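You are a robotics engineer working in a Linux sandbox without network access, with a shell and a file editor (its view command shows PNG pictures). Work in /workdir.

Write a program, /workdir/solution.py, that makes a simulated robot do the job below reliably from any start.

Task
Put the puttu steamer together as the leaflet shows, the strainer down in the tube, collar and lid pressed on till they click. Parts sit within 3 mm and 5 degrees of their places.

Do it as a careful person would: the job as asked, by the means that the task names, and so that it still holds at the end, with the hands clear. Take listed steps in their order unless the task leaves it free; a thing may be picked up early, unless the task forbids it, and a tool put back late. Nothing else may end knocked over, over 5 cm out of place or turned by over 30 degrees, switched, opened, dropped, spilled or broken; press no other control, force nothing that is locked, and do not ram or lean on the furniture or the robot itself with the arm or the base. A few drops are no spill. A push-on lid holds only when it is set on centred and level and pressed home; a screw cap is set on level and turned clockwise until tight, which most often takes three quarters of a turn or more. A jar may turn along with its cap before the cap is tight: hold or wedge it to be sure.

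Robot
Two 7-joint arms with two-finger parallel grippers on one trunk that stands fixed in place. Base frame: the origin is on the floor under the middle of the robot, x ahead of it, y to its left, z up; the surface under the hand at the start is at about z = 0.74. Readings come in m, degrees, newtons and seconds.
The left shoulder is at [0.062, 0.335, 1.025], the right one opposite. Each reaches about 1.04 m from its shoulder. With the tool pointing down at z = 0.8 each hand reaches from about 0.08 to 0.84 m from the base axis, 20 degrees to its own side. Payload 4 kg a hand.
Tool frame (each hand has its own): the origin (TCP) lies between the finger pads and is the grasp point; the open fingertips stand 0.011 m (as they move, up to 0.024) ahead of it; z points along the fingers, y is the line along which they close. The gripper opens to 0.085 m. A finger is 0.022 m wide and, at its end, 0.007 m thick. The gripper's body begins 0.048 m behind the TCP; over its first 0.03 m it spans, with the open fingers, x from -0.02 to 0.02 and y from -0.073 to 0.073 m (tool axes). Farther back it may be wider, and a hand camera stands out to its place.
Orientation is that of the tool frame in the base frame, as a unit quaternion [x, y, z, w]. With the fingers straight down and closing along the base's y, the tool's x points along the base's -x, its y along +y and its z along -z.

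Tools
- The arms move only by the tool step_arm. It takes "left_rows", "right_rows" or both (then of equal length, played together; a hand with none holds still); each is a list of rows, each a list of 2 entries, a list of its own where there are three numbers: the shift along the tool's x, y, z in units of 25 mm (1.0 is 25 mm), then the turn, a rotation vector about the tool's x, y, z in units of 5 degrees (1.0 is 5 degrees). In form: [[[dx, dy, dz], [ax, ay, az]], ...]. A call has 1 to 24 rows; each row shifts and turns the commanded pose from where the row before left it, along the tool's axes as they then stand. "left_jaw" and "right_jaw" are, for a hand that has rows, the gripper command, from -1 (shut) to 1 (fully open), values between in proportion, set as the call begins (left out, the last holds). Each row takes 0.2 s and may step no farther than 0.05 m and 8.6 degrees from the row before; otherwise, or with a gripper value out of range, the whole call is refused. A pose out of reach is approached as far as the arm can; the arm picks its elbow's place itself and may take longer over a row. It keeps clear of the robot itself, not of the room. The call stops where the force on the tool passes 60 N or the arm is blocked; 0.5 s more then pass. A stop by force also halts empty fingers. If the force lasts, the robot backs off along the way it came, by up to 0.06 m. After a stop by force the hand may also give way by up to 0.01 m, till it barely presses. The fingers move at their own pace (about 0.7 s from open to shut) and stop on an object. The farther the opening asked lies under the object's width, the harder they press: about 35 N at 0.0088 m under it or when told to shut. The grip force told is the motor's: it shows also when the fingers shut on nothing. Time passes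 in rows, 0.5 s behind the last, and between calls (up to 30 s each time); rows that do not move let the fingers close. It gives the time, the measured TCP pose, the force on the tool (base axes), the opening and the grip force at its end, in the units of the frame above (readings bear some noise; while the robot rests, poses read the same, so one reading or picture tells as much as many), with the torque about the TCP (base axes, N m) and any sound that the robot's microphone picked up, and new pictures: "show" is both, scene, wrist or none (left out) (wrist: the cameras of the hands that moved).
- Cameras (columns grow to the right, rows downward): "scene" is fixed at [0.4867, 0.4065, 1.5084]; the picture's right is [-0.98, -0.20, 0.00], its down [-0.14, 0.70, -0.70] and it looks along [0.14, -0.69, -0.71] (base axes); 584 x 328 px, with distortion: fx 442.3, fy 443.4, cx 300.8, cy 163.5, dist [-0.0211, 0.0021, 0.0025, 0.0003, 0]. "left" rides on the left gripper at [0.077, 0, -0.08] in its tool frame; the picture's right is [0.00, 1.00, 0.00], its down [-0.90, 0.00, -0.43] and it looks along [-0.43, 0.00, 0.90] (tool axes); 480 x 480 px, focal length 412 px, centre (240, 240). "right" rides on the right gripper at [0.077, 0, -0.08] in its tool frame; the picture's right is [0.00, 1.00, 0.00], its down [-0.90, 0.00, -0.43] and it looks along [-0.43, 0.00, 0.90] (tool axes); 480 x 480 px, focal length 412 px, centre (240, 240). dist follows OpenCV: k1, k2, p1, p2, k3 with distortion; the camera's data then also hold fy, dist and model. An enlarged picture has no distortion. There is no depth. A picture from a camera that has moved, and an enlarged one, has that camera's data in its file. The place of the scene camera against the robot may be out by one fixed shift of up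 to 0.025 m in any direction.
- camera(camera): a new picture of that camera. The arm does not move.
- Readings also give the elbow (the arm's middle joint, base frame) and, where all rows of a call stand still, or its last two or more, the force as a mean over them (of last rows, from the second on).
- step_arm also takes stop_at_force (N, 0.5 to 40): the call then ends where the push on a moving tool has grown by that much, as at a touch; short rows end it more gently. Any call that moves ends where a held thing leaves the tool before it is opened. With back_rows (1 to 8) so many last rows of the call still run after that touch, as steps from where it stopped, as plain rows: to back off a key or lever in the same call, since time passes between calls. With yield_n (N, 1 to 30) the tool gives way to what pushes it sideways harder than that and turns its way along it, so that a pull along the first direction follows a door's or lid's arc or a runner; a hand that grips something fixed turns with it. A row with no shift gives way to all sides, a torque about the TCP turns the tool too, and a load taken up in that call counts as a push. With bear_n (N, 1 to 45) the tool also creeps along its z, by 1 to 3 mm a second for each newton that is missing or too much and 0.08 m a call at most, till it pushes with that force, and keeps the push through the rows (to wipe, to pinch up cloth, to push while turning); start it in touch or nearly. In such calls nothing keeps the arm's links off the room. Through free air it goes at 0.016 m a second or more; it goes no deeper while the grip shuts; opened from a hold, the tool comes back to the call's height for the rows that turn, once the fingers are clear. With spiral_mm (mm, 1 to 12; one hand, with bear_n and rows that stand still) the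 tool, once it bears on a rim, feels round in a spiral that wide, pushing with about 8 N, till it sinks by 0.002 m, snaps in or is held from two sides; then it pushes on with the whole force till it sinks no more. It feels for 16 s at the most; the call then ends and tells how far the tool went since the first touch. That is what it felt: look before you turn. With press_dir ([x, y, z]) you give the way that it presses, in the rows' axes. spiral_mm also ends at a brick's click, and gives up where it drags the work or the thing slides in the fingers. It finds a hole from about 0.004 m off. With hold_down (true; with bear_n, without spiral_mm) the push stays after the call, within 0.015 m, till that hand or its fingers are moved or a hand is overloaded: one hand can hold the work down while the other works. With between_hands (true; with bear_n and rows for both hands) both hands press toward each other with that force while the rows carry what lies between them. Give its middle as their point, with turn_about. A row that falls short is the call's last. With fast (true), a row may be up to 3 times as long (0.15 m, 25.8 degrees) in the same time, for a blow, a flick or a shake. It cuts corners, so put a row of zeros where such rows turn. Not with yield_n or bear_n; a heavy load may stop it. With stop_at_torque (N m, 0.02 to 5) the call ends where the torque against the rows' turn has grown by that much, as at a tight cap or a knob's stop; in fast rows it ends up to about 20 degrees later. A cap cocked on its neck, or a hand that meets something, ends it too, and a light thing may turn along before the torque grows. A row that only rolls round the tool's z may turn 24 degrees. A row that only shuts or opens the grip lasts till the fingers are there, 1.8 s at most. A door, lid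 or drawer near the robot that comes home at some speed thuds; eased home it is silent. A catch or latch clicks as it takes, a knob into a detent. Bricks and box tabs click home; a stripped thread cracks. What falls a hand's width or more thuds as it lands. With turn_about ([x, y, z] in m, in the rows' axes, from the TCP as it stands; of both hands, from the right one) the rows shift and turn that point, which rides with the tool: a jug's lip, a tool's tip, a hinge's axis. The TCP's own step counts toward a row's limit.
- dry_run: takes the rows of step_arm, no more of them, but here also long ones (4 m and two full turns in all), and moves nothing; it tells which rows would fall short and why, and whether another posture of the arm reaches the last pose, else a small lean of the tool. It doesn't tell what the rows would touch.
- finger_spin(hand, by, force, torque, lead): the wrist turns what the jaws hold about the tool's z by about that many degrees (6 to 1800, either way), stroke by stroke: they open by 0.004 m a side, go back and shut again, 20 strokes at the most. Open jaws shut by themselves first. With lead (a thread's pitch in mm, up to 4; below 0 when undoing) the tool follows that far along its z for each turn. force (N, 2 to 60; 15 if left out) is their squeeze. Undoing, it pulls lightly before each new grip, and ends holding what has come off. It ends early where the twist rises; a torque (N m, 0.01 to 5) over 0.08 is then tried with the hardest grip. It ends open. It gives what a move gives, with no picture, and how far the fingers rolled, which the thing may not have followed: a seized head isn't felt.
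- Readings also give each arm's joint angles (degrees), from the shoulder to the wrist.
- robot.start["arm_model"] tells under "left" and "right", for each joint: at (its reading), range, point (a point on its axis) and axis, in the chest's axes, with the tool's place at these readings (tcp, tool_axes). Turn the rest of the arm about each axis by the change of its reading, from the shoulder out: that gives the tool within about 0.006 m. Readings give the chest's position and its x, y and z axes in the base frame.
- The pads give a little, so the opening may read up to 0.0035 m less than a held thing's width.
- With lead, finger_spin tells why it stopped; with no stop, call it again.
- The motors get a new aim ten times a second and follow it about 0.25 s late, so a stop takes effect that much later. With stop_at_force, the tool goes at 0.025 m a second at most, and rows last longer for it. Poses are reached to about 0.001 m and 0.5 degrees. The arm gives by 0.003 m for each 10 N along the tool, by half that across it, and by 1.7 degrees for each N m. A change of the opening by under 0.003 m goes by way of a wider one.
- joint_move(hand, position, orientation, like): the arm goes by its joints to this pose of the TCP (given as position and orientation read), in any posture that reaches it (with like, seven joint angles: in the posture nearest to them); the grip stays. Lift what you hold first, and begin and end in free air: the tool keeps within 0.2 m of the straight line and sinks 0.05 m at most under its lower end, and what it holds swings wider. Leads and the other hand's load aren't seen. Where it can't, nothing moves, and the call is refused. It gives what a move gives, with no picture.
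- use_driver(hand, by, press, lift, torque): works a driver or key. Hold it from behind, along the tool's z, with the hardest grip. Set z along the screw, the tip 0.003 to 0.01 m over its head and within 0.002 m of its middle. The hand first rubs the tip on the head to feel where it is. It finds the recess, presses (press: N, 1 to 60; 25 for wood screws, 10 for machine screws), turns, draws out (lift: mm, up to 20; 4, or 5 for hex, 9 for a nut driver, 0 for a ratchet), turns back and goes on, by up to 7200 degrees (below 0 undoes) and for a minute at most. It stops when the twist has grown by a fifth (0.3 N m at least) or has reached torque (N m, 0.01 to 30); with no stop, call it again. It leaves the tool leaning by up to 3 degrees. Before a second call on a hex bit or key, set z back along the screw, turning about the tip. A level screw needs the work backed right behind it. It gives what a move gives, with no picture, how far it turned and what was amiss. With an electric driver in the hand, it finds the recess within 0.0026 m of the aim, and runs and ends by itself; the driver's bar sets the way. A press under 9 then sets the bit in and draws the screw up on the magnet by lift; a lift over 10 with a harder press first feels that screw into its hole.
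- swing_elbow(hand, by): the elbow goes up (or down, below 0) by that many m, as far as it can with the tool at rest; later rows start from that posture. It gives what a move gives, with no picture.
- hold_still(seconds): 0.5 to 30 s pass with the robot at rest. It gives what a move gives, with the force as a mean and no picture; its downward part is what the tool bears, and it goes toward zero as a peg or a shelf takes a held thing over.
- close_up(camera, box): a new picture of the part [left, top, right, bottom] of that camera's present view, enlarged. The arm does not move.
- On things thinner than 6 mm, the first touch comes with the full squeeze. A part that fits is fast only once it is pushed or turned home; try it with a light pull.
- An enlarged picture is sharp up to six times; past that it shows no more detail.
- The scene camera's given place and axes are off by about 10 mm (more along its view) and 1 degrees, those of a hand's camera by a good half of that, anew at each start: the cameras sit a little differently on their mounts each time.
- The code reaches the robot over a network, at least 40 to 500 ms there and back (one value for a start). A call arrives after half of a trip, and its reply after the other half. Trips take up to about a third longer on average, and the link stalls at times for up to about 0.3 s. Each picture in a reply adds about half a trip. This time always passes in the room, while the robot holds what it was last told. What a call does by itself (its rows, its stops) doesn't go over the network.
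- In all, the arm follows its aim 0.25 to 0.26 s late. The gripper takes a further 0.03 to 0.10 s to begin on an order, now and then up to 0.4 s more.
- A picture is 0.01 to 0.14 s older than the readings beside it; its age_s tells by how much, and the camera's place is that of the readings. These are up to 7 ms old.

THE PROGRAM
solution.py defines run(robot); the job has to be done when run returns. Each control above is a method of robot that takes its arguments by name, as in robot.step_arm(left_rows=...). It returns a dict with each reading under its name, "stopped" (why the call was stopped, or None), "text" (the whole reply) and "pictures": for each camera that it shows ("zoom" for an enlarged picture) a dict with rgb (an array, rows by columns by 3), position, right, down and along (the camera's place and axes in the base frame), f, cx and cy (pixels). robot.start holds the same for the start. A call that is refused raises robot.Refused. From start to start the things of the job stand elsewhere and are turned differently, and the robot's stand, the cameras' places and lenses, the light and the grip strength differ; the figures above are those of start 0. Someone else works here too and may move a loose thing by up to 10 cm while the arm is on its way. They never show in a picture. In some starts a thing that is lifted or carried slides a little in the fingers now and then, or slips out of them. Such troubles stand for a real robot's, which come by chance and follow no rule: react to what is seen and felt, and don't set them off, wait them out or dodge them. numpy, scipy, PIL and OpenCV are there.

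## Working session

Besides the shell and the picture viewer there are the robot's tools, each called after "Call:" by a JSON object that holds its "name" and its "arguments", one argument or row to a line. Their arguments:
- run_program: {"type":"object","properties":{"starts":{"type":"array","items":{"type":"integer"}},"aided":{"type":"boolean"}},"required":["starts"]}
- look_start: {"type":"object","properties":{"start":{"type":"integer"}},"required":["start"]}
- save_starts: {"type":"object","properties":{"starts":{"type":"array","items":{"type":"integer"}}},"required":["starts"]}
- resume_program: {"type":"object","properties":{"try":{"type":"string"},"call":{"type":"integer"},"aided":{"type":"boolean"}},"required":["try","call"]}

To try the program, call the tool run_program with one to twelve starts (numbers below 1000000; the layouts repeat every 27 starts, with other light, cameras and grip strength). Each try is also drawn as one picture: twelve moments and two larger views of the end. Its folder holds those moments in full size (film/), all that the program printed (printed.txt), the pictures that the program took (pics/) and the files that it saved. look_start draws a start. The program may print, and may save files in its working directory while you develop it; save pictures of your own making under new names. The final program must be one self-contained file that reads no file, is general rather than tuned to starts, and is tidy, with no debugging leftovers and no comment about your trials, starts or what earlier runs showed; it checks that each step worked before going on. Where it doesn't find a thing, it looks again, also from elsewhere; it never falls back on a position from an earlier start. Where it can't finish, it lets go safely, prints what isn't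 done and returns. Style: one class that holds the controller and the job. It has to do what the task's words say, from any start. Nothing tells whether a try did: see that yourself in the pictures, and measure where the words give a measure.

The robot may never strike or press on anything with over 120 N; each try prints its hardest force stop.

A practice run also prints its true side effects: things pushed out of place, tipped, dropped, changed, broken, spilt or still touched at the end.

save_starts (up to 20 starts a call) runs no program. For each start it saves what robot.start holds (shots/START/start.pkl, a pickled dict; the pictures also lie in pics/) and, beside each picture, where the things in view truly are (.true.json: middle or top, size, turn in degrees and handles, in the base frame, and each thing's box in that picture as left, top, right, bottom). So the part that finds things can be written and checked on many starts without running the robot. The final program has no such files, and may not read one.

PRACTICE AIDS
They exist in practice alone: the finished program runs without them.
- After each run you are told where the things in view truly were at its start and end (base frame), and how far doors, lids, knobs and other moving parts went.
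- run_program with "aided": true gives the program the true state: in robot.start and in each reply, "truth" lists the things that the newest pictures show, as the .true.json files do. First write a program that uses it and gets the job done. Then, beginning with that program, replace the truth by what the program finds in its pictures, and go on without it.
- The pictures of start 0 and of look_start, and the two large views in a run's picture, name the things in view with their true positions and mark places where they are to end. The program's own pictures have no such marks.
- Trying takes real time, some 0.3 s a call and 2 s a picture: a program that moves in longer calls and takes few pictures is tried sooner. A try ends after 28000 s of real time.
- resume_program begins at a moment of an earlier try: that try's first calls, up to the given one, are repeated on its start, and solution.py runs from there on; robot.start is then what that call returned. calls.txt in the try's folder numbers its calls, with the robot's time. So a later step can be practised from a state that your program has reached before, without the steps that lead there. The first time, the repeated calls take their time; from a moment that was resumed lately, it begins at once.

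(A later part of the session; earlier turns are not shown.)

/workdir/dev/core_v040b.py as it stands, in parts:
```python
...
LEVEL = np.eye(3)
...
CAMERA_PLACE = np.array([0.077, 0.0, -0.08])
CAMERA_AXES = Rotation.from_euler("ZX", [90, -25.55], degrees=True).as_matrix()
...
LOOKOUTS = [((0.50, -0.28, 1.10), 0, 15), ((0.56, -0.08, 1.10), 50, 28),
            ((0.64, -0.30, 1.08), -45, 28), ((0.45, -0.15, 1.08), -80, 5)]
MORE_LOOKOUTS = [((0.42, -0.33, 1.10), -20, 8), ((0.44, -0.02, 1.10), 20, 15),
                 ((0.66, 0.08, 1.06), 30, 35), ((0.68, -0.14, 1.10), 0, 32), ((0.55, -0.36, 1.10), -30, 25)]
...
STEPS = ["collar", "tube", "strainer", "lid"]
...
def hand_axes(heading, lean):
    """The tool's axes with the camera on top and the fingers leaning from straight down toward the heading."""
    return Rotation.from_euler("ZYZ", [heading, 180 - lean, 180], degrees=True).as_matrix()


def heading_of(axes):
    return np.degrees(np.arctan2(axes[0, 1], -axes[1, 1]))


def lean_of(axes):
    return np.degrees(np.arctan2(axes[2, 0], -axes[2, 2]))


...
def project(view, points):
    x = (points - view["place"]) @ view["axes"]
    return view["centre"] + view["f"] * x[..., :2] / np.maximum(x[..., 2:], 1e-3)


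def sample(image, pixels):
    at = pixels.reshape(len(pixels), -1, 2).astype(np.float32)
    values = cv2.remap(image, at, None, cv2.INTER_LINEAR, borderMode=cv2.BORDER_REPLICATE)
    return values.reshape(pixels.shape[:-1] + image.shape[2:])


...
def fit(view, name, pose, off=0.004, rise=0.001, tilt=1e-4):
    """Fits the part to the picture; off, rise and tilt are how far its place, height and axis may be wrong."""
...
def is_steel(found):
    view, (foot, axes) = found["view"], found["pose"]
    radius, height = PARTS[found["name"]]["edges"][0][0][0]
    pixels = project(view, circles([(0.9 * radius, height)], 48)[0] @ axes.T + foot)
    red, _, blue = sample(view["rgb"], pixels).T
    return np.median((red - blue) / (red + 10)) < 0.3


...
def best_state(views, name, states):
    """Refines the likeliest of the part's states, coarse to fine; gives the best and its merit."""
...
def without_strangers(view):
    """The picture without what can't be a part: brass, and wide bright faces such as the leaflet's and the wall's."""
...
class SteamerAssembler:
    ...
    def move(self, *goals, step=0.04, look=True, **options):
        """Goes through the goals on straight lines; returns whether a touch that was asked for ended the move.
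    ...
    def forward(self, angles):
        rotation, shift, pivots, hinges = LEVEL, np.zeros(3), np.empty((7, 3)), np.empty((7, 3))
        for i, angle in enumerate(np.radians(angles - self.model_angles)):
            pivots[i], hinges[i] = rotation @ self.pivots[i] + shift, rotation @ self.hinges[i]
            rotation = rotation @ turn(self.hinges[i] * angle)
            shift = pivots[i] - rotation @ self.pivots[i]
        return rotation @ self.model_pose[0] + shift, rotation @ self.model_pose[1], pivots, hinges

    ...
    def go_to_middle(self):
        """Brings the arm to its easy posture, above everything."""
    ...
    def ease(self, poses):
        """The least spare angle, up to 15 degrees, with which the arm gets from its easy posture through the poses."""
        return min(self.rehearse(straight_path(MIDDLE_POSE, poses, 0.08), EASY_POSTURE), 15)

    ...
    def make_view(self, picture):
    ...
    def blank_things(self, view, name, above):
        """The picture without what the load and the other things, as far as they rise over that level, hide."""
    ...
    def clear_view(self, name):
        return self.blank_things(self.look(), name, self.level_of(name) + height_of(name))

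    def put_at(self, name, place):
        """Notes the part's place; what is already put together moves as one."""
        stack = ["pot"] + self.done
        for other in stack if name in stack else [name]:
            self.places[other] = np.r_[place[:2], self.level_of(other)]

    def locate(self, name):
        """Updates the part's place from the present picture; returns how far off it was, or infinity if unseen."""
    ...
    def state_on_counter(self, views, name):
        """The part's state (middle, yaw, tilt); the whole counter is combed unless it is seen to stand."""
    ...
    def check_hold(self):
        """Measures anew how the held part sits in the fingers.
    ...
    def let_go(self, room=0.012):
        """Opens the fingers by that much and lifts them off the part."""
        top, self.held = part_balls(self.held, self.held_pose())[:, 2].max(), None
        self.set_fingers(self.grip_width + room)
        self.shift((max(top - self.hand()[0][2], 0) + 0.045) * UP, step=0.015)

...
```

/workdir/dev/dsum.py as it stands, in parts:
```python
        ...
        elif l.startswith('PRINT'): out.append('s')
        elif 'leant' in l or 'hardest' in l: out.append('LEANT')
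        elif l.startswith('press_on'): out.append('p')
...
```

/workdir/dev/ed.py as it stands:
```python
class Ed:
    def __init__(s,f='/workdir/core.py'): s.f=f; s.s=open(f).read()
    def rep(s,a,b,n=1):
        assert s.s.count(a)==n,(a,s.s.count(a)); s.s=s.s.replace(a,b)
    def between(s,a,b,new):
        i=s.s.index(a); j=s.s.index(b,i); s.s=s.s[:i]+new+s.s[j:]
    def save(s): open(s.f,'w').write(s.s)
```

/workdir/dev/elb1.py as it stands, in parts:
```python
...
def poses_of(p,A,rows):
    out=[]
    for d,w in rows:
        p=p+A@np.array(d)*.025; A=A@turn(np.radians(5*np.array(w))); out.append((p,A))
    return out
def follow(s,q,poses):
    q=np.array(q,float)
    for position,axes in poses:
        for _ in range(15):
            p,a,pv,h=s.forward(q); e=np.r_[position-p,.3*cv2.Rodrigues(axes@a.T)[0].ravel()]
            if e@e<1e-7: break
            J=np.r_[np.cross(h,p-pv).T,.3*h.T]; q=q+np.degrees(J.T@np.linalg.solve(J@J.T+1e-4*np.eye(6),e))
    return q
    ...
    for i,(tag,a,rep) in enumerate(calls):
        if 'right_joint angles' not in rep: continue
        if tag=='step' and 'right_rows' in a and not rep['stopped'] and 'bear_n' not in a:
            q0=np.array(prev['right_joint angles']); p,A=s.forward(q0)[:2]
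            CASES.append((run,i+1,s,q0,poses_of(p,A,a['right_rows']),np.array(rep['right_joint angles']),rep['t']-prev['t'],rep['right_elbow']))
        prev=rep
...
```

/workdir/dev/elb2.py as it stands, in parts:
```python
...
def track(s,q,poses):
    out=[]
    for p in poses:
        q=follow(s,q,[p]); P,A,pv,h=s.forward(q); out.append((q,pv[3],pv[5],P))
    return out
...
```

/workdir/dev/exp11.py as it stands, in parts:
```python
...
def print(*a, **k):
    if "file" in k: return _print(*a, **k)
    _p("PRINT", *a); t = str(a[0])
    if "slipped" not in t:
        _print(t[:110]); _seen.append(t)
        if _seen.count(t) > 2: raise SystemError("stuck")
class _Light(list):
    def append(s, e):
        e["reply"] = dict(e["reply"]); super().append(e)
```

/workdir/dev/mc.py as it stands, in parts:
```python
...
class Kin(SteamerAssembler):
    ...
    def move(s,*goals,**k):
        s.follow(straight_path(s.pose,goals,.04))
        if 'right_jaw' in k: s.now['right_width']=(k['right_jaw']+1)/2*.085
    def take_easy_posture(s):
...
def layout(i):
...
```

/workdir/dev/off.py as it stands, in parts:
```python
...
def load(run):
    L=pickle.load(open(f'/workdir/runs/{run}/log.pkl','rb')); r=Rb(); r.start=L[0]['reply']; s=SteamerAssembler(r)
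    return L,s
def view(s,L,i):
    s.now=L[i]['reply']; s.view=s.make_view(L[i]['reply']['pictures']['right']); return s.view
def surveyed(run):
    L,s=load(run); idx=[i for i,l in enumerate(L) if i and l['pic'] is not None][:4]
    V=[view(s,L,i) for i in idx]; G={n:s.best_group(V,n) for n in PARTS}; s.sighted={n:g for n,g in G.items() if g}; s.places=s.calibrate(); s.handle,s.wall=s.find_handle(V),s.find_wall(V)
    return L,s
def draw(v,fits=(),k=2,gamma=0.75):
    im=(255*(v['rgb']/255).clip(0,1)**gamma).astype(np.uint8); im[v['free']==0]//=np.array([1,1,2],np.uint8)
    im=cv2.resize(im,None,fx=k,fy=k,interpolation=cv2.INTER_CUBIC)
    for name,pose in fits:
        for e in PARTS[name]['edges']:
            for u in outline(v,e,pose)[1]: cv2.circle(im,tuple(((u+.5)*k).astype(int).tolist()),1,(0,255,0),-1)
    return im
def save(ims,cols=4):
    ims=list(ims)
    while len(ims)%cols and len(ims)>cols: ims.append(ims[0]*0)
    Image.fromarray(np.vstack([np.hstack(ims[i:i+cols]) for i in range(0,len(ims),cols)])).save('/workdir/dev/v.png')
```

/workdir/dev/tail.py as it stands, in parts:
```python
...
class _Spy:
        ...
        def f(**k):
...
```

Call:
{"name": "run_program", "arguments": {
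  "starts": [22,1,2,4,5,7],
  "aided": true
}}

```text
start 22: the program ran to its end; ended at 396 s after 187 calls; force stops 0; side effects: none; picture: runs/041_start22/film.png
truly, at the start (base frame, m): round-bellied steamer pot middle [0.733, -0.225, 0.795], turned -93.0 degrees; steamer tube middle [0.582, -0.025, 0.817], turned 19.0 degrees; long-stemmed strainer middle [0.516, -0.187, 0.801], turned -45.0 degrees; red rubber collar middle [0.507, -0.335, 0.752], turned 89.0 degrees; black-knobbed steamer lid middle [0.814, -0.039, 0.759], turned -81.0 degrees; brass ball stem middle [0.674, 0.068, 0.779], turned 90.0 degrees; flat brass ring middle [0.654, 0.158, 0.747], turned -90.0 degrees; tall vase stem middle [0.694, 0.248, 0.785], turned 90.0 degrees; pointed brass finial middle [0.629, 0.343, 0.772], turned 90.0 degrees
truly, at the end (base frame, m): round-bellied steamer pot middle [0.733, -0.225, 0.795], turned -93.0 degrees; steamer tube middle [0.695, -0.205, 0.922], turned -91.0 degrees; long-stemmed strainer middle [0.695, -0.205, 0.927], turned -29.0 degrees; red rubber collar middle [0.695, -0.204, 0.85], turned 100.0 degrees; black-knobbed steamer lid middle [0.896, -0.054, 0.76], turned 123.0 degrees; pointed brass finial middle [0.629, 0.343, 0.772], turned 90.0 degrees; tall vase stem middle [0.694, 0.248, 0.785], turned 90.0 degrees; brass lamp foot middle [0.754, 0.373, 0.778], turned 90.0 degrees; flat brass ring middle [0.654, 0.158, 0.747], turned -90.0 degrees
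the lid was not found
the lid was not found
the lid was not found
nt(setback)
    ~~~~~^^^^^^^^^
  File "solution.py", line 1451, in print
    if _seen.count(t) > 2: raise Syst

start 1: the program ran to its end; ended at 739 s after 328 calls; force stops 0; side effects: none; picture: runs/041_start1/film.png
truly, at the start (base frame, m): round-bellied steamer pot middle [0.622, -0.192, 0.795], turned -91.0 degrees; steamer tube middle [0.441, -0.133, 0.817], turned -59.0 degrees; long-stemmed strainer middle [0.551, -0.018, 0.801], turned 158.0 degrees; red rubber collar middle [0.732, -0.413, 0.752], turned -4.0 degrees; black-knobbed steamer lid middle [0.561, -0.349, 0.759], turned 57.0 degrees; brass ball stem middle [0.574, 0.068, 0.779], turned 90.0 degrees; flat brass ring middle [0.554, 0.158, 0.747], turned -90.0 degrees; cotton wick middle [0.699, 0.076, 0.761], turned -129.0 degrees; cotton wick middle [0.699, 0.124, 0.761], turned -176.0 degrees; cotton wick middle [0.749, 0.076, 0.761], turned 59.0 degrees; tall vase stem middle [0.594, 0.248, 0.785], turned 90.0 degrees; cotton wick middle [0.699, 0.172, 0.761], turned 137.0 degrees; cotton wick middle [0.749, 0.124, 0.761], turned 12.0 degrees; steel wick tray middle [0.724, 0.148, 0.744], turned -90.0 degrees; cotton wick middle [0.749, 0.172, 0.761], turned -35.0 degrees; cotton wick middle [0.699, 0.22, 0.761], turned 90.0 degrees
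truly, at the end (base frame, m): round-bellied steamer pot middle [0.622, -0.192, 0.795], turned -91.0 degrees; steamer tube middle [0.124, -0.133, 0.075], turned -58.0 degrees; long-stemmed strainer middle [0.551, -0.018, 0.801], turned 158.0 degrees; red rubber collar middle [0.583, -0.172, 0.85], turned 68.0 degrees; black-knobbed steamer lid middle [0.561, -0.349, 0.759], turned 57.0 degrees; pointed brass finial middle [0.529, 0.343, 0.772], turned 90.0 degrees; tall vase stem middle [0.594, 0.248, 0.785], turned 90.0 degrees; brass bell collar middle [0.544, 0.503, 0.75], turned -90.0 degrees; brass lamp foot middle [0.654, 0.373, 0.778], turned 90.0 degrees; flat brass ring middle [0.554, 0.158, 0.747], turned -90.0 degrees; cotton wick middle [0.699, 0.22, 0.761], turned 90.0 degrees; cotton wick middle [0.699, 0.172, 0.761], turned 137.0 degrees; brass ball stem middle [0.574, 0.068, 0.779], turned 90.0 degrees; cotton wick middle [0.749, 0.22, 0.761], turned -82.0 degrees
the collar could not be gripped
the tube was not found
the tube was not found
the tube was not found
nt(setback)
    ~~~~~^^^^^^^^^
  File "solution.py", line 1451, in print
    if _seen.count(t) > 2: raise Syst

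start 2: the program ran to its end; ended at 707 s after 337 calls; force stops 0; side effects: none; picture: runs/041_start2/film.png
truly, at the start (base frame, m): round-bellied steamer pot middle [0.635, -0.259, 0.795], turned -89.0 degrees; steamer tube middle [0.623, -0.058, 0.817], turned 82.0 degrees; long-stemmed strainer middle [0.528, -0.081, 0.801], turned 125.0 degrees; red rubber collar middle [0.484, -0.434, 0.752], turned -57.0 degrees; black-knobbed steamer lid middle [0.704, -0.414, 0.759], turned 37.0 degrees; brass ball stem middle [0.624, 0.018, 0.779], turned 90.0 degrees; flat brass ring middle [0.604, 0.108, 0.747], turned -90.0 degrees; tall vase stem middle [0.644, 0.198, 0.785], turned 90.0 degrees; cotton wick middle [0.749, 0.074, 0.761], turned -176.0 degrees; cotton wick middle [0.749, 0.026, 0.761], turned -129.0 degrees; cotton wick middle [0.749, 0.122, 0.761], turned 137.0 degrees; pointed brass finial middle [0.579, 0.293, 0.772], turned 90.0 degrees; cotton wick middle [0.749, 0.17, 0.761], turned 90.0 degrees; steel wick tray middle [0.774, 0.098, 0.744], turned -90.0 degrees; cotton wick middle [0.799, 0.074, 0.761], turned 12.0 degrees; cotton wick middle [0.799, 0.026, 0.761], turned 59.0 degrees
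truly, at the end (base frame, m): round-bellied steamer pot middle [0.635, -0.259, 0.795], turned -90.0 degrees; steamer tube middle [0.595, -0.24, 0.922], turned 88.0 degrees; long-stemmed strainer middle [0.595, -0.239, 0.927], turned -120.0 degrees; red rubber collar middle [0.596, -0.24, 0.85], turned -33.0 degrees; black-knobbed steamer lid middle [0.729, -0.362, 0.759], turned 37.0 degrees; leaflet middle [0.927, -0.254, 0.873], turned -103.0 degrees; pointed brass finial middle [0.579, 0.293, 0.772], turned 90.0 degrees; tall vase stem middle [0.644, 0.198, 0.785], turned 90.0 degrees; brass lamp foot middle [0.704, 0.323, 0.778], turned 90.0 degrees; cotton wick middle [0.749, 0.026, 0.761], turned -129.0 degrees; brass ball stem middle [0.624, 0.018, 0.779], turned 90.0 degrees; cotton wick middle [0.799, 0.026, 0.761], turned 59.0 degrees; flat brass ring middle [0.604, 0.108, 0.747], turned -90.0 degrees
the tube does not go in
the lid could not be taken
the lid could not be taken
the lid could not be taken
nt(setback)
    ~~~~~^^^^^^^^^
  File "solution.py", line 1451, in print
    if _seen.count(t) > 2: raise Syst

start 4: the program ran to its end; ended at 467 s after 216 calls; force stops 0; side effects: puttu lid on the floor; picture: runs/041_start4/film.png
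truly, at the start (base frame, m): round-bellied steamer pot middle [0.681, -0.191, 0.795], turned -94.0 degrees; steamer tube middle [0.758, -0.038, 0.817], turned -3.0 degrees; long-stemmed strainer middle [0.671, -0.02, 0.801], turned -148.0 degrees; red rubber collar middle [0.477, -0.289, 0.752], turned 53.0 degrees; black-knobbed steamer lid middle [0.723, -0.37, 0.759], turned -15.0 degrees; brass ball stem middle [0.674, 0.068, 0.779], turned 90.0 degrees; flat brass ring middle [0.654, 0.158, 0.747], turned -90.0 degrees; tall vase stem middle [0.694, 0.248, 0.785], turned 90.0 degrees
truly, at the end (base frame, m): round-bellied steamer pot middle [0.681, -0.191, 0.795], turned -94.0 degrees; steamer tube middle [0.643, -0.169, 0.922], turned -133.0 degrees; long-stemmed strainer middle [0.643, -0.168, 0.927], turned -140.0 degrees; red rubber collar middle [0.643, -0.169, 0.85], turned 70.0 degrees; pointed brass finial middle [0.629, 0.343, 0.772], turned 90.0 degrees; tall vase stem middle [0.694, 0.248, 0.785], turned 90.0 degrees; brass bell collar middle [0.644, 0.503, 0.75], turned -90.0 degrees; brass lamp foot middle [0.754, 0.373, 0.778], turned 90.0 degrees; flat brass ring middle [0.654, 0.158, 0.747], turned -90.0 degrees
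the lid was not found
the lid was not found
the lid was not found
nt(setback)
    ~~~~~^^^^^^^^^
  File "solution.py", line 1451, in print
    if _seen.count(t) > 2: raise Syst

start 5: the program ran to its end; ended at 1476 s after 654 calls; force stops 0; side effects: puttu strainer is still touched; picture: runs/041_start5/film.png
truly, at the start (base frame, m): round-bellied steamer pot middle [0.639, -0.168, 0.795], turned -92.0 degrees; steamer tube middle [0.748, -0.022, 0.817], turned 179.0 degrees; long-stemmed strainer middle [0.421, -0.067, 0.801], turned 99.0 degrees; red rubber collar middle [0.395, -0.331, 0.752], turned 29.0 degrees; black-knobbed steamer lid middle [0.661, -0.373, 0.759], turned 160.0 degrees; brass ball stem middle [0.574, 0.068, 0.779], turned 90.0 degrees; flat brass ring middle [0.554, 0.158, 0.747], turned -90.0 degrees; tall vase stem middle [0.594, 0.248, 0.785], turned 90.0 degrees; cotton wick middle [0.699, 0.076, 0.761], turned -129.0 degrees; cotton wick middle [0.699, 0.124, 0.761], turned -176.0 degrees
truly, at the end (base frame, m): round-bellied steamer pot middle [0.639, -0.167, 0.795], turned -93.0 degrees; steamer tube middle [0.601, -0.146, 0.922], turned -173.0 degrees; long-stemmed strainer middle [0.163, -0.267, 0.682], turned 121.0 degrees; red rubber collar middle [0.601, -0.146, 0.85], turned -55.0 degrees; black-knobbed steamer lid middle [0.661, -0.373, 0.759], turned 160.0 degrees; tall vase stem middle [0.594, 0.248, 0.785], turned 90.0 degrees; flat brass ring middle [0.554, 0.158, 0.747], turned -90.0 degrees; cotton wick middle [0.699, 0.172, 0.761], turned 137.0 degrees; brass ball stem middle [0.574, 0.068, 0.779], turned 90.0 degrees
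the arm was stopped in row 3 (right hand): the arm was blocked (upper arm on something outside); the commanded
the strainer could not be taken
the strainer could not be taken
the strainer could not be taken
nt(setback)
    ~~~~~^^^^^^^^^
  File "solution.py", line 1451, in print
    if _seen.count(t) > 2: raise Syst

start 7: the program ran to its end; ended at 508 s after 234 calls; force stops 0; side effects: puttu strainer on the floor; picture: runs/041_start7/film.png
truly, at the start (base frame, m): round-bellied steamer pot middle [0.68, -0.244, 0.795], turned -100.0 degrees; steamer tube middle [0.717, -0.072, 0.817], turned 164.0 degrees; long-stemmed strainer middle [0.474, -0.123, 0.801], turned -18.0 degrees; red rubber collar middle [0.444, -0.319, 0.752], turned -170.0 degrees; black-knobbed steamer lid middle [0.663, -0.461, 0.759], turned 18.0 degrees; brass ball stem middle [0.624, 0.018, 0.779], turned 90.0 degrees
truly, at the end (base frame, m): round-bellied steamer pot middle [0.68, -0.244, 0.795], turned -100.0 degrees; steamer tube middle [0.644, -0.218, 0.922], turned 180.0 degrees; long-stemmed strainer middle [0.367, -0.236, 0.016], turned 115.0 degrees; red rubber collar middle [0.644, -0.219, 0.85], turned 147.0 degrees; black-knobbed steamer lid middle [0.663, -0.461, 0.759], turned 18.0 degrees; pointed brass finial middle [0.579, 0.293, 0.772], turned 90.0 degrees; tall vase stem middle [0.644, 0.198, 0.785], turned 90.0 degrees; brass lamp foot middle [0.704, 0.323, 0.778], turned 90.0 degrees; flat brass ring middle [0.604, 0.108, 0.747], turned -90.0 degrees
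the tube does not go in
the strainer was not found
the strainer was not found
the strainer was not found
nt(setback)
    ~~~~~^^^^^^^^^
  File "solution.py", line 1451, in print
    if _seen.count(t) > 2: raise Syst
```

```bash
cd /workdir; cp core.py solution.py; python3 dev/dsum.py 041
```

```text
041_start1 
   collar from -62,-18,902: s [-166,-34 t180] s [-155,-34 t180] !the collar could not be gripped [-104,-91 t180] [-181,225 t180] p s [-130,99 t90] s [-180,-135 t0] 
   tube from -181,-137,856: s !the tube was not found !the tube was not found !the tube was not found TRACE TRACE !nt(setback)
041_start2 
   collar from 1,-0,855: s 
   tube from -2,-2,866: !the tube does not go in 
   strainer from -69,157,1019: s [-80,190 t99] 
   strainer from -15,-4,1026: s [-98,-157 t99] [-252,300 t99] !the lid could not be taken [134,-122 t0] !the lid could not be taken [134,-122 t0] !the lid could not be taken TRACE TRACE !nt(setback)
041_start4 
   collar from 1,-2,865: s p 
   tube from -15,-5,885: s [208,194 t90] 
   strainer from 0,-0,1004: s 
   lid from 80,-200,905: s [82,-195 t0] 
   lid from -15,-6,1026: s !the lid was not found !the lid was not found !the lid was not found TRACE TRACE !nt(setback)
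041_start5 
   collar from -44,-14,900: s [-146,-11 t180] p 
   tube from 2,-1,877: s 
   strainer from -60,-20,1055: s [-216,-70 t99] [-155,233 t99] LEANT LEANT LEANT !the arm was stopped in row 3 (right hand): the arm was LEANT LEANT LEANT LEANT LEANT LEANT LEANT LEANT LEANT LEANT LEANT LEANT LEANT LEANT LEANT LEANT LEANT LEANT LEANT LEANT LEANT LEANT [-151,-156 t0] LEANT LEANT LEANT LEANT LEANT LEANT LEANT LEANT LEANT 
   strainer from -65,-20,1057: LEANT LEANT s LEANT LEANT LEANT LEANT LEANT LEANT LEANT LEANT LEANT LEANT LEANT LEANT LEANT LEANT LEANT LEANT LEANT LEANT LEANT LEANT LEANT [-431,-119 t0 ERR119 tt177] LEANT LEANT LEANT LEANT LEANT LEANT LEANT LEANT LEANT LEANT LEANT LEANT LEANT LEANT LEANT LEANT LEANT LEANT LEANT LEANT LEANT LEANT LEANT LEANT [-431,-119 t0 ERR119 tt177] LEANT LEANT LEANT LEANT LEANT LEANT LEANT LEANT LEANT LEANT LEANT LEANT LEANT LEANT LEANT LEANT LEANT LEANT LEANT LEANT LEANT LEANT LEANT LEANT [-431,-119 t0 ERR119 tt177] LEANT LEANT LEANT LEANT LEANT LEANT LEANT LEANT LEANT LEANT LEANT LEANT LEANT LEANT LEANT LEANT LEANT LEANT LEANT LEANT LEANT LEANT LEANT LEANT [-431,-119 t0 ERR119 tt177] LEANT LEANT LEANT LEANT LEANT LEANT LEANT LEANT LEANT LEANT LEANT LEANT LEANT LEANT LEANT LEANT LEANT LEANT LEANT LEANT LEANT LEANT LEANT LEANT [-431,-119 t0 ERR119 tt177] LEANT LEANT LEANT LEANT LEANT LEANT LEANT LEANT LEANT LEANT LEANT LEANT LEANT LEANT LEANT LEANT LEANT LEANT LEANT LEANT LEANT LEANT LEANT LEANT [-431,-119 t0 ERR119 tt177] LEANT LEANT LEANT !the strainer could not be taken LEANT LEANT LEANT LEANT LEANT LEANT LEANT LEANT LEANT LEANT LEANT LEANT LEANT LEANT LEANT LEANT LEANT LEANT LEANT LEANT LEANT LEANT [-431,-119 t0 ERR119 tt177] LEANT LEANT LEANT LEANT LEANT LEANT LEANT LEANT LEANT LEANT LEANT LEANT LEANT LEANT LEANT LEANT LEANT LEANT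 LEANT LEANT LEANT LEANT LEANT LEANT [-431,-119 t0 ERR119 tt177] LEANT LEANT LEANT LEANT LEANT LEANT LEANT LEANT LEANT LEANT LEANT LEANT LEANT LEANT LEANT LEANT LEANT LEANT LEANT LEANT LEANT LEANT LEANT LEANT [-431,-119 t0 ERR119 tt177] LEANT LEANT LEANT LEANT LEANT LEANT LEANT LEANT LEANT LEANT LEANT LEANT LEANT LEANT LEANT LEANT LEANT LEANT LEANT LEANT LEANT LEANT LEANT LEANT [-431,-119 t0 ERR119 tt177] LEANT LEANT LEANT LEANT LEANT LEANT LEANT LEANT LEANT LEANT LEANT LEANT LEANT LEANT LEANT LEANT LEANT LEANT LEANT LEANT LEANT LEANT LEANT LEANT [-431,-119 t0 ERR119 tt177] LEANT LEANT LEANT LEANT LEANT LEANT LEANT LEANT LEANT LEANT LEANT LEANT LEANT LEANT LEANT LEANT LEANT LEANT LEANT LEANT LEANT LEANT LEANT LEANT [-431,-119 t0 ERR119 tt177] LEANT LEANT LEANT !the strainer could not be taken LEANT LEANT LEANT LEANT LEANT LEANT LEANT LEANT LEANT LEANT LEANT LEANT LEANT LEANT LEANT LEANT LEANT LEANT LEANT LEANT LEANT LEANT [-431,-120 t0 ERR119 tt177] LEANT LEANT LEANT LEANT LEANT LEANT LEANT LEANT LEANT LEANT LEANT LEANT LEANT LEANT LEANT LEANT LEANT LEANT LEANT LEANT LEANT LEANT LEANT LEANT [-431,-119 t0 ERR119 tt177] LEANT LEANT LEANT LEANT LEANT LEANT LEANT LEANT LEANT LEANT LEANT LEANT LEANT LEANT LEANT LEANT LEANT LEANT LEANT LEANT LEANT LEANT LEANT LEANT [-431,-119 t0 ERR119 tt177] LEANT LEANT LEANT LEANT LEANT LEANT LEANT LEANT LEANT LEANT LEANT LEANT LEANT LEANT LEANT LEANT LEANT LEANT LEANT LEANT LEANT LEANT LEANT LEANT [-431,-119 t0 ERR119 tt177] LEANT LEANT LEANT LEANT LEANT LEANT LEANT LEANT LEANT LEANT LEANT LEANT LEANT LEANT LEANT LEANT LEANT LEANT LEANT LEANT LEANT LEANT LEANT LEANT [-431,-119 t0 ERR119 tt177] LEANT LEANT LEANT LEANT LEANT LEANT LEANT LEANT LEANT LEANT LEANT LEANT LEANT LEANT LEANT LEANT LEANT LEANT LEANT LEANT LEANT LEANT LEANT LEANT [-431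,-119 t0 ERR119 tt177] LEANT LEANT LEANT !the strainer could not be taken TRACE TRACE !nt(setback)
041_start7 
   collar from -111,-43,912: s [-130,-85 t180] 
   tube from -1,0,866: !the tube does not go in 
   strainer from -63,-13,1059: s !the strainer was not found !the strainer was not found !the strainer was not found TRACE TRACE !nt(setback)
041_start22 
   collar from 0,-1,865: s p 
   tube from -64,-13,920: s [-102,-43 t90] 
   strainer from -2,-1,1014: s 
   lid from 20,76,1061: s !the lid was not found !the lid was not found !the lid was not found TRACE TRACE !nt(setback)
```

```bash
cd /workdir; sed -i "s/elif 'leant' in l or 'hardest' in l/elif 'leant' in l/" dev/dsum.py; grep -n "leant" runs/041_start5/dev.txt | cut -c1-60; n=$(grep -n "leant" runs/041_start5/dev.txt | head -1 | cut -d: -f1); sed -n "$((n-14)),$((n+14))p" runs/041_start5/dev.txt | sed 's/hardest press.*//' | cut -c1-250; echo; n=$(grep -n "plan lid" runs/041_start2/dev.txt | head -1 | cut -d: -f1); sed -n "$((n)),$((n+24))p" runs/041_start2/dev.txt | cut -c1-200
```

```text
387:[185] t=407.8  rows=4 p=[ 446.6 -301.3  907.6] F=[-0.1 -
389:[186] t=409.8  rows=3 p=[ 450.4 -304.4  905.1] F=[-0.3  
     route [386  53 846] [ 412 -116  846] [ 438 -284  846] [ 438 -284  846] 
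[177] t=389.8  rows=8 p=[408.8 -95.8 847.7] F=[ 0.5 -0.5  0.4] w=5.0 
[178] t=392.1  rows=8 p=[ 434.1 -260.6  848. ] F=[-0.2  0.5 -1. ] w=5.0 
[179] t=393.5  rows=4 p=[ 435.9 -282.5  847.3] F=[ 0.2  0.1 -0.4] w=5.0 
     travel q=[  41.   52.  -14.  121. -110.  -78.    4.] elbow y -0.1127 
[180] t=397.1  rows=17 saf=2 p=[ 439.6 -286.4  807.5] F=[ 0.7 -0.4  0.6] w=5.0 STOP touch 15
[181] t=398.8  rows=3 jaw=-0.18 p=[ 439.6 -286.4  807.6] F=[-0.6  0.2  0.3] w=34.7 
[182] t=401.1  rows=9 p=[ 441.7 -285.5  907.6] F=[-0.5 -0.4 -0.6] w=34.7 
     plan strainer heading 0 lean 10 slant 0 set 19 
     route [ 442 -285  958] [ 446 -292  958] [ 450 -299  958] [ 450 -299  958] 
[183] t=404.0  rows=8 jaw=0.06 p=[ 443.5 -294.2  960.4] F=[ 0.4 -0.7  0.3] w=44.9 
[184] t=406.4  rows=7 jaw=0.06 p=[ 446.9 -300.   960.6] F=[-0.3  0.4 -0.8] w=44.9 
     travel q=[ -44.   20.  -63.  112. -153.  -51.  148.] elbow y -0.4335 
     locate strainer off 4.7 foot [ 449.4 -302.6  739.6] tilt 0.0 | err [ 0.4  0.4 -0.4] tt 0 
[185] t=407.8  rows=4 p=[ 446.6 -301.3  907.6] F=[-0.1 -0.1  0.4] w=44.9  the right upper arm leant on something, up to 55 N 
     locate strainer off 0.1 foot [ 449.4 -302.6  739.6] tilt 0.0 | err [ 0.4  0.4 -0.4] tt 0 
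[186] t=409.8  rows=3 p=[ 450.4 -304.4  905.1] F=[-0.3  0.2  0. ] w=44.9 STOP stopped in row 3 (right hand): the arm was blocked (upper arm on something outside); the commanded pose is now the measured one the right upper arm leant on something, up t
[187] t=411.6 swing_elbow by=0.15 p=[ 450.4 -304.6  905.2] F=[ 0.9  0.3 -0.1] w=44.9  right hand out of reach, approached as far as the arm can: row 1 
PRINT the arm was stopped in row 3 (right hand): the arm was blocked (upper arm on something outside); the commanded pose is now the measured one
     route [ 451 -304  981] [ 525 -225 1059] [ 599 -147 1059] [ 599 -147 1059] 
[188] t=414.6  rows=8 jaw=0.06 p=[ 576.1 -173.4 1060.1] F=[ 0.4 -0.1 -0.4] w=44.9  
[189] t=416.0  rows=4 jaw=0.06 p=[ 599.6 -145.7 1059.6] F=[-0.8 -0.6 -0.4] w=44.9  
     travel q=[  -9.   40.  -59.   65. -143.  -83.  157.] elbow y -0.3755 
     locate tube off 0.1 foot [ 601.4 -146.   844.1] tilt 0.0 | err [ 0.4  0.  -0.4] tt 0 
     inspect strainer None clicks 0 m [27 -2] sh [100 100] 
     route None (6.7s)
     route None (6.4s)
     route [ 600 -145 1140] [ 550 -198 1140] [ 500 -250 1140] [ 500 -250 1100] 
[190] t=432.4  rows=8 p=[ 537.  -210.9 1141.4] F=[-0.2 -0.4 -1.2] w=44.9  

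     plan lid heading 0 lean 10 slant 0 set 9 
     route None (7.7s)
     route [ 593 -237 1100] [ 547 -244 1100] [ 500 -250 1100] [ 500 -250 1100] 
[251] t=523.9  rows=7 p=[ 499.5 -251.9 1101. ] F=[ 0.1 -0.8 -0.1] w=19.6 
[252] t=529.1 joint_move position=[0.5, -0.25, 1.1] p=[ 499.7 -249.9 1099.6] F=[ 0.7  0.2 -0.1] w=19.6 
     route [ 500 -250 1098] [ 601 -332 1098] [ 702 -414 1098] [ 702 -414  873] 
[253] t=531.7  rows=8 jaw=0.18 p=[ 676.5 -392.9 1099.8] F=[0.1 0.2 0.5] w=50.4 
[254] t=533.9  rows=8 jaw=0.18 p=[ 698.6 -415.3  874.3] F=[-0.5 -0.2 -0.1] w=50.4 
[255] t=534.6  rows=1 jaw=0.18 p=[ 698.7 -415.3  874.2] F=[-0.5 -0.3 -1.4] w=50.4 
     travel q=[  8.  50.  35.  69. -33.  61.  29.] elbow y -0.2894 (7.8s)
     locate lid off 0.2 foot [ 704.3 -414.3  739.7] tilt 0.0 | err [ 0.3 -0.3  0.2] tt 0 
[256] t=536.1  rows=4 p=[ 702.6 -414.6  818.5] F=[ 0.8  0.  -0.1] w=50.4 
     locate lid off 58.3 foot [ 729.3 -361.5  739.7] tilt 0.0 | err [0.3 0.5 0.2] tt 0 
     plan lid heading 60 lean 10 slant 30 set 9 
     route [ 703 -414  862] [ 705 -408  862] [ 707 -401  862] [ 707 -401  862] 
[257] t=539.0  rows=8 jaw=0.18 p=[ 706.3 -402.4  861.8] F=[0.9 0.7 0.4] w=50.4 
[258] t=540.5  rows=5 jaw=0.18 p=[ 707.3 -399.5  862.2] F=[ 0.2  0.5 -0.3] w=50.4 
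     travel q=[ -4.  54.  17.  58. -25.  69.  82.] elbow y -0.3558 
     locate lid off 0.5 foot [ 729.7 -361.5  739.7] tilt 0.0 | err [0.7 0.5 0.2] tt 0 
[259] t=542.1  rows=4 p=[ 718.5 -377.   817.6] F=[ 0.5 -0.5  0.2] w=50.4 
     locate lid None 
     plan lid heading 60 lean 10 slant 30 set 9 
     route [ 719 -377  816] [ 713 -389  862] [ 707 -401  862] [ 707 -401  862] 
[260] t=544.7  rows=7 jaw=0.18 p=[ 705.4 -402.5  865.6] F=[0.1 0.1 1. ] w=50.4 
     travel q=[ -4.  53.  18.  58. -25.  69.  83.] elbow y -0.3548 
```

```bash
cd /workdir/dev; cat > t50.py <<'E'
from off import *
L,s=surveyed('041_start2')
s.done=STEPS[:3]; s.put_at('pot',np.array([.5955,-.2398,.74])); s.places['lid']=np.array([.7295,-.3615,.74])
ims=[]
for i in (258,259):
    v=view(s,L,i); c=s.clear_view('lid'); f=fit(c,'lid',(s.places['lid'],LEVEL),off=.003); print(f['merits'],f['shown'],is_steel(f)); ims.append(draw(c,[('lid',f['pose'])],k=1))
L,s=surveyed('041_start22')
k=[i for i,l in enumerate(L) if l['pic'] is not None][-9:]
for i in (k[6],k[7]): ims.append(draw(view(s,L,i),k=1))
save(ims,4)
L,s=load('041_start5'); s.wall=-.49
from elb1 import poses_of,follow
q=np.array(L[182]['reply']['right_joint angles']); print(q)
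for i in (183,184,185):
    P=poses_of(*s.forward(q)[:2],L[i]['args']['right_rows'])
    for p in P[:]:
        q=follow(s,q,[p]); print('  ',q.round(),s.forward(q)[2][3],f'h{heading_of(p[1]):.0f} l{lean_of(p[1]):.0f}')
    q=np.array(L[i]['reply']['right_joint angles']); print('real',q,L[i]['reply']['right_elbow'])
E
OMP_NUM_THREADS=1 python3 t50.py
```

```text
[0.96 0.99] [0.72 0.76] True
[0.87 0.  ] [0.59 0.  ] True
[  39.9   43.1  -13.7  120.2 -112.9  -80.1   13.5]
   [  39.   39.  -14.  120. -114.  -82.   17.] [ 0.27 -0.17  1.35] h-60 l65
   [  39.   36.  -15.  119. -115.  -83.   22.] [ 0.25 -0.18  1.37] h-60 l65
   [  36.   31.  -17.  122. -114.  -78.   28.] [ 0.24 -0.21  1.39] h-55 l60
   [  31.   26.  -20.  125. -113.  -72.   36.] [ 0.22 -0.24  1.41] h-49 l55
   [  26.   21.  -21.  127. -113.  -65.   46.] [ 0.19 -0.27  1.42] h-43 l49
   [  20.   16.  -22.  127. -115.  -57.   58.] [ 0.17 -0.3   1.43] h-36 l43
   [  14.   12.  -23.  127. -120.  -50.   72.] [ 0.15 -0.32  1.44] h-30 l38
   [   7.    9.  -23.  126. -128.  -43.   90.] [ 0.13 -0.33  1.44] h-24 l32
real [  -3.1   10.4  -35.2  125.8 -125.7  -45.6   87.6] [0.1325, -0.3403, 1.4383]
   [ -11.    9.  -36.  124. -137.  -41.  108.] [ 0.12 -0.35  1.44] h-18 l26
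   [ -19.    9.  -38.  121. -149.  -40.  129.] [ 0.12 -0.36  1.44] h-12 l21
   [ -25.   11.  -41.  117. -158.  -43.  146.] [ 0.13 -0.37  1.44] h-6 l15
   [ -30.   14.  -43.  113. -164.  -48.  160.] [ 0.14 -0.39  1.43] h-0 l10
   [ -30.   14.  -43.  113. -164.  -48.  160.] [ 0.14 -0.39  1.43] h-0 l10
   [ -30.   14.  -43.  113. -164.  -48.  160.] [ 0.14 -0.39  1.43] h-0 l10
   [ -30.   14.  -43.  113. -164.  -48.  160.] [ 0.14 -0.39  1.43] h-0 l10
real [ -44.    20.2  -62.7  112.4 -153.2  -51.   148.5] [0.1567, -0.4335, 1.4229]
   [ -41.   23.  -59.  116. -149.  -46.  145.] [ 0.17 -0.44  1.42] h0 l10
   [ -37.   25.  -55.  119. -144.  -42.  140.] [ 0.2  -0.44  1.41] h0 l10
   [ -37.   25.  -55.  119. -144.  -42.  140.] [ 0.2  -0.44  1.41] h0 l10
   [ -37.   25.  -55.  119. -144.  -42.  140.] [ 0.2  -0.44  1.41] h0 l10
real [ -37.1   24.6  -55.6  118.4 -144.1  -42.1  139.9] [0.1908, -0.4387, 1.4116]
```

View /workdir/dev/v.png

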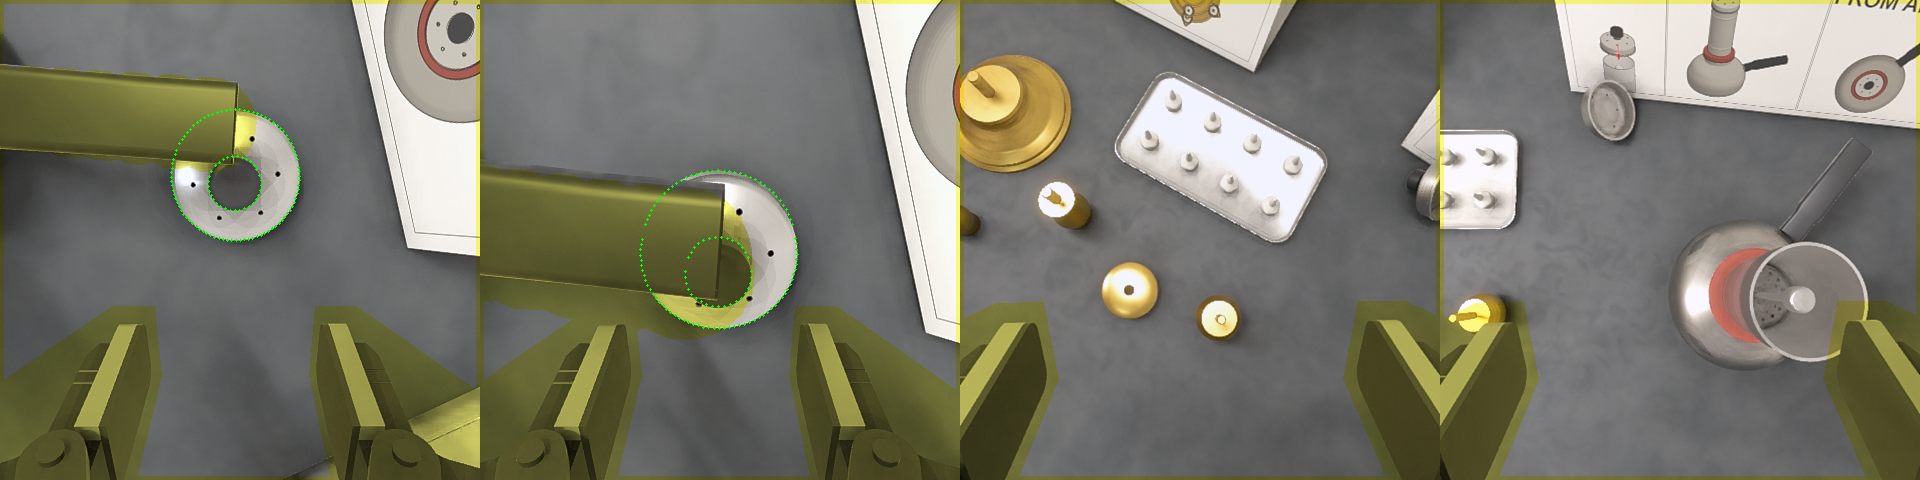

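```bash
cd /workdir/dev; cat > e3.py <<'E'
from ed import Ed
e=Ed()
e.rep('''            if stopped and "upper arm" in stopped:
''','''            if self.now["right_elbow"][1] < self.wall + ELBOW_ROOM - 0.005:
''')
e.rep('off_wall[0] - 0.105','off_wall[0] - ELBOW_ROOM')
e.rep('LEAST_ELBOW_BEND = 12\n','LEAST_ELBOW_BEND = 12\nELBOW_ROOM = 0.105\n')
e.rep('''        Brisk moves are sent in short calls, as the arm may swing its elbow wide to prepare for a long one.
''','''        The arm picks its elbow's place itself, so brisk moves go in short calls and the elbow is watched.
''')
e.rep('np.arange(0.18, 0.84, 0.01)','np.arange(0.18, 0.98, 0.01)')
e.rep('''    def look_around(self, name):''','''    def track(self, name):
        """Like locate, but a part whose place is hidden from here is taken to have stayed."""
        off = self.locate(name)
        if off == np.inf and fit(self.clear_view(name), name, (self.places[name], LEVEL))["shown"].min() < 0.5:
            return 0
        return off

    def look_around(self, name):''')
e.rep('''part["opening"])
        off = self.locate(name)''','''part["opening"])
        off = self.track(name)''')
e.rep('''                self.move(goal)
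                off = self.locate(name)''','''                self.move(goal)
                off = self.track(name)''')
e.rep('''                    self.check_hold()
                    return set_heading
''','''                    self.check_hold()
                    return set_heading
                del self.places[name]
''')
e.rep('''        self.let_go(room=0.03)
''','''        self.let_go(room=0.03)
        self.go_to_middle()
''')
e.save()
E
python3 e3.py; cat > t51.py <<'E'
from off import *
import time
L,s=load('041_start5')
for i in (185,186,187): print(L[i]['reply']['right_joint angles'],L[i]['reply']['right_elbow'])
L,s=surveyed('041_start22')
s.done=STEPS[:3]; s.put_at('pot',np.array([.695,-.205,.74])); s.places.pop('lid')
k=[i for i,l in enumerate(L) if l['pic'] is not None][-9:]
V=[]
for i in k: view(s,L,i); V.append(s.blank_things(s.clear_view('lid'),'lid',s.counter))
t0=time.time()
try: st=s.state_on_counter(V,'lid'); print(st[:3]*1000,np.degrees(st[3:]),time.time()-t0)
except Setback as e: print(e)
W=[without_strangers(v) for v in V]
for yaw in range(0,360,30):
    st,m=best_state(W,'lid',np.array([[.896,-.054,.76,np.radians(yaw),np.radians(133)]])); print(yaw,st[:3]*1000,np.degrees(st[3:]),round(m,2))
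save([draw(v,k=1)[::2,::2] for v in W],5)
E
OMP_NUM_THREADS=1 python3 t51.py
```

```text
[-37.1, 24.6, -55.6, 118.4, -144.1, -42.1, 139.9] [0.1908, -0.4387, 1.4116]
[-34.5, 23.3, -51.8, 118.7, -145.3, -40.4, 141.5] [0.1875, -0.4257, 1.4131]
[-13.7, 16.8, -23.4, 119.3, -163.9, -35.2, 159.9] [0.173, -0.3635, 1.4277]
[896.9  -56.1  760.21] [ 75.73 133.  ] 4.835227727890015
0 [904.1 -69.  760. ] [-23.22 133.  ] 0.46
30 [897.3 -64.6 760. ] [ 12.67 133.  ] 0.4
60 [898.5 -57.8 760. ] [ 69.75 133.  ] 0.55
90 [897.3 -56.5 760. ] [ 75.68 133.  ] 0.58
120 [886.6 -55.9 760. ] [ 96.78 133.  ] 0.34
150 [884.7 -59.  760. ] [128.22 133.  ] 0.19
180 [889.8 -54.6 760. ] [179.28 133.  ] 0.09
210 [890.3 -70.9 760. ] [233.22 133.  ] 0.17
240 [890.4 -71.5 760. ] [238.44 133.  ] 0.18
270 [891.6 -73.3 760. ] [293.22 133.  ] 0.36
300 [894.7 -72.7 760. ] [315.04 133.  ] 0.43
330 [904.1 -69.  760. ] [336.74 133.  ] 0.46
```

View /workdir/dev/v.png

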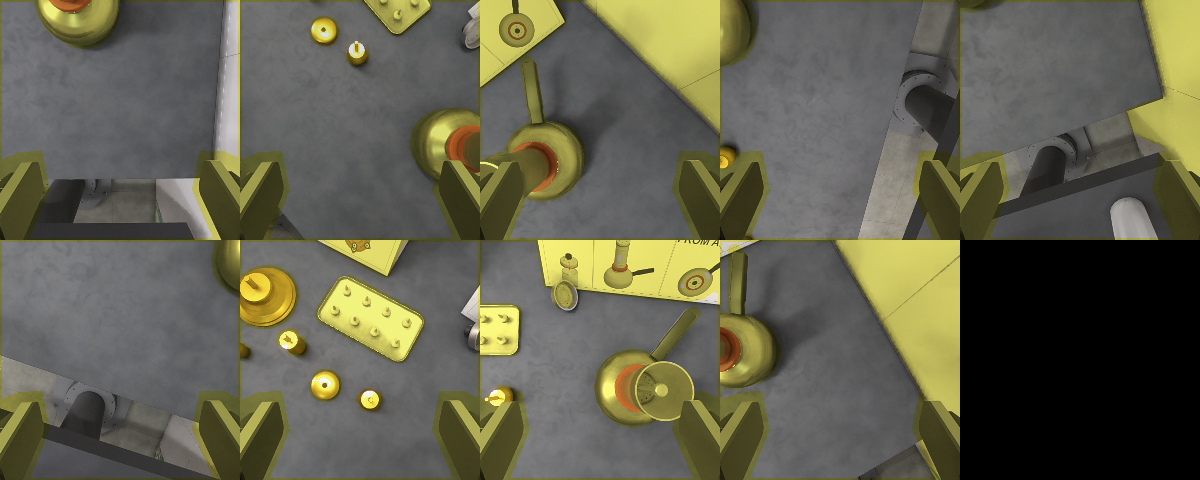

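```bash
cd /workdir/dev; cat > t52.py <<'E'
from mc import *
def fake(s,pos,h,l):
    A=hand_axes(h,l); C=A@CAMERA_AXES
    s.now['right_width']=.085
    return s.make_view(dict(rgb=np.full((480,480,3),80),right=C[:,0],down=C[:,1],along=C[:,2],position=np.array(pos)+A@CAMERA_PLACE,f=412,cx=240,cy=240))
def cover(s,looks):
    xs,ys=np.arange(.96,.24,-.04),np.arange(.2,s.wall,-.03); P=np.dstack([*np.meshgrid(xs,ys,indexing='ij'),np.full((len(xs),len(ys)),.76)]); c=0
    for (x,y,z),h,l in looks:
        v=s.blank_things(fake(s,(x,y,max(z,1.06)),h,l),'lid',.74); v['free']=cv2.erode(v['free'],np.ones((31,31)))
        c=c+(sample(v['free'],project(v,P))>0)
    return [f'{x:.2f} '+''.join(str(min(k,9)) if k else '.' for k in r) for x,r in zip(xs,c)]
NEW=[((0.70,-0.04,1.06),-30,42),((0.72,-0.34,1.06),15,38)]
cols=[]
for i in (22,2,5):
    s=layout(i); s.done=STEPS[:3]; s.put_at('pot',s.places['pot']); s.places.pop('lid')
    print(i,s.places['pot'],s.wall,[round(s.ease([(np.array(p),hand_axes(h,l))])) for p,h,l in LOOKOUTS+MORE_LOOKOUTS+NEW])
    cols+=[cover(s,LOOKOUTS+MORE_LOOKOUTS),cover(s,LOOKOUTS+MORE_LOOKOUTS+NEW)]
for r in zip(*cols): print(r[0],*[x[5:] for x in r[1:]],sep=' | ')
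E
OMP_NUM_THREADS=1 python3 t52.py
```

```text
22 [ 0.7  -0.21  0.74] -0.48799999999999993 [15, 15, 15, 15, 15, 15, 15, 15, 15, 15, 10]
2 [ 0.6  -0.24  0.74] -0.5379999999999999 [15, 15, 15, 15, 15, 15, 15, 15, 15, 15, 15]
5 [ 0.6  -0.15  0.74] -0.48799999999999993 [15, 15, 15, 15, 15, 15, 15, 15, 15, 15, 10]
0.96 11122222111111111222... | 11123333333333333444211 | 11122222111111111222..... | 111233333333333334442111. | 11122222111111111222... | 11123333333333333444211
0.92 111222231111111122221.. | 11123334333333334444322 | 111222231111111122221.... | 1112333433333333444432211 | 111222231111111122221.. | 11123334333333334444322
0.88 111122333211112211.1111 | 11123344443333442212232 | 11112233321111223322111.. | 1112334444333344554433211 | 11112233321111223322111 | 11123344443333445544332
0.84 11112333332112211.22111 | 11112444454334422.33322 | 111123333321122233331111. | 1111244445433444555532221 | 11112333332112223333111 | 11112444454334445555322
0.80 111133333322311..223222 | 1111334444445321.235332 | 1111333333223223322322211 | 1111334444445445544533211 | 11113333332232233333222 | 11113344444454455555332
0.76 111233332221....1233222 | 111234443342....1344332 | 111233332222233331.122222 | 1112344433444555521233222 | 111233332222231.2333222 | 11123444334445213444332
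0.72 12223333222......223222 | 12224444333......334333 | 12223333222224431..222222 | 122244443334356531.333322 | 12223333222222.12333222 | 12224444333433113444333
0.68 22222223333......333333 | 22223334444......444444 | 2222222333334.....3333332 | 2222333444445.....4444432 | 2222222332....134333333 | 2222333443....145444444
0.64 22222235565......333333 | 22222236676......444443 | 222222355655......3333332 | 222222366766......4444332 | 222222354......43333333 | 222222365......54444443
0.60 12223344556662143333333 | 12223344567662154333333 | 122233445564......2333332 | 122233445674......2333332 | 122233445......43333333 | 122233445......54333333
0.56 22333444455577875544333 | 22333444455577875544333 | 223334444555......4433332 | 223334444555......4433332 | 223334444......64544333 | 223334444......64544333
0.52 33444333344556765443344 | 33444333344556765443344 | 3344433334455....44334431 | 3344433334455....44334431 | 33444333341...765443344 | 33444333341...765443344
0.48 33333333344566774433334 | 33333333344566774433334 | 3333333334456677443333432 | 3333333334456677443333432 | 33333333344566774433334 | 33333333344566774433334
0.44 22333333445566655333333 | 22333333445566655333333 | 2233333344556665533333323 | 2233333344556665533333323 | 22333333445566655333333 | 22333333445566655333333
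0.40 22223322244454444333311 | 22223322244454444333311 | 2222332224445444433331111 | 2222332224445444433331111 | 22223322244454444333311 | 22223322244454444333311
0.36 22222222223444334333311 | 22222222223444334333311 | 2222222222344433433331111 | 2222222222344433433331111 | 22222222223444334333311 | 22222222223444334333311
0.32 12222222222244333223311 | 12222222222244333223311 | 1222222222224433322331111 | 1222222222224433322331111 | 12222222222244333223311 | 12222222222244333223311
0.28 12111222222344433222211 | 12111222222344433222211 | 1211122222234443322221111 | 1211122222234443322221111 | 12111222222344433222211 | 12111222222344433222211
```

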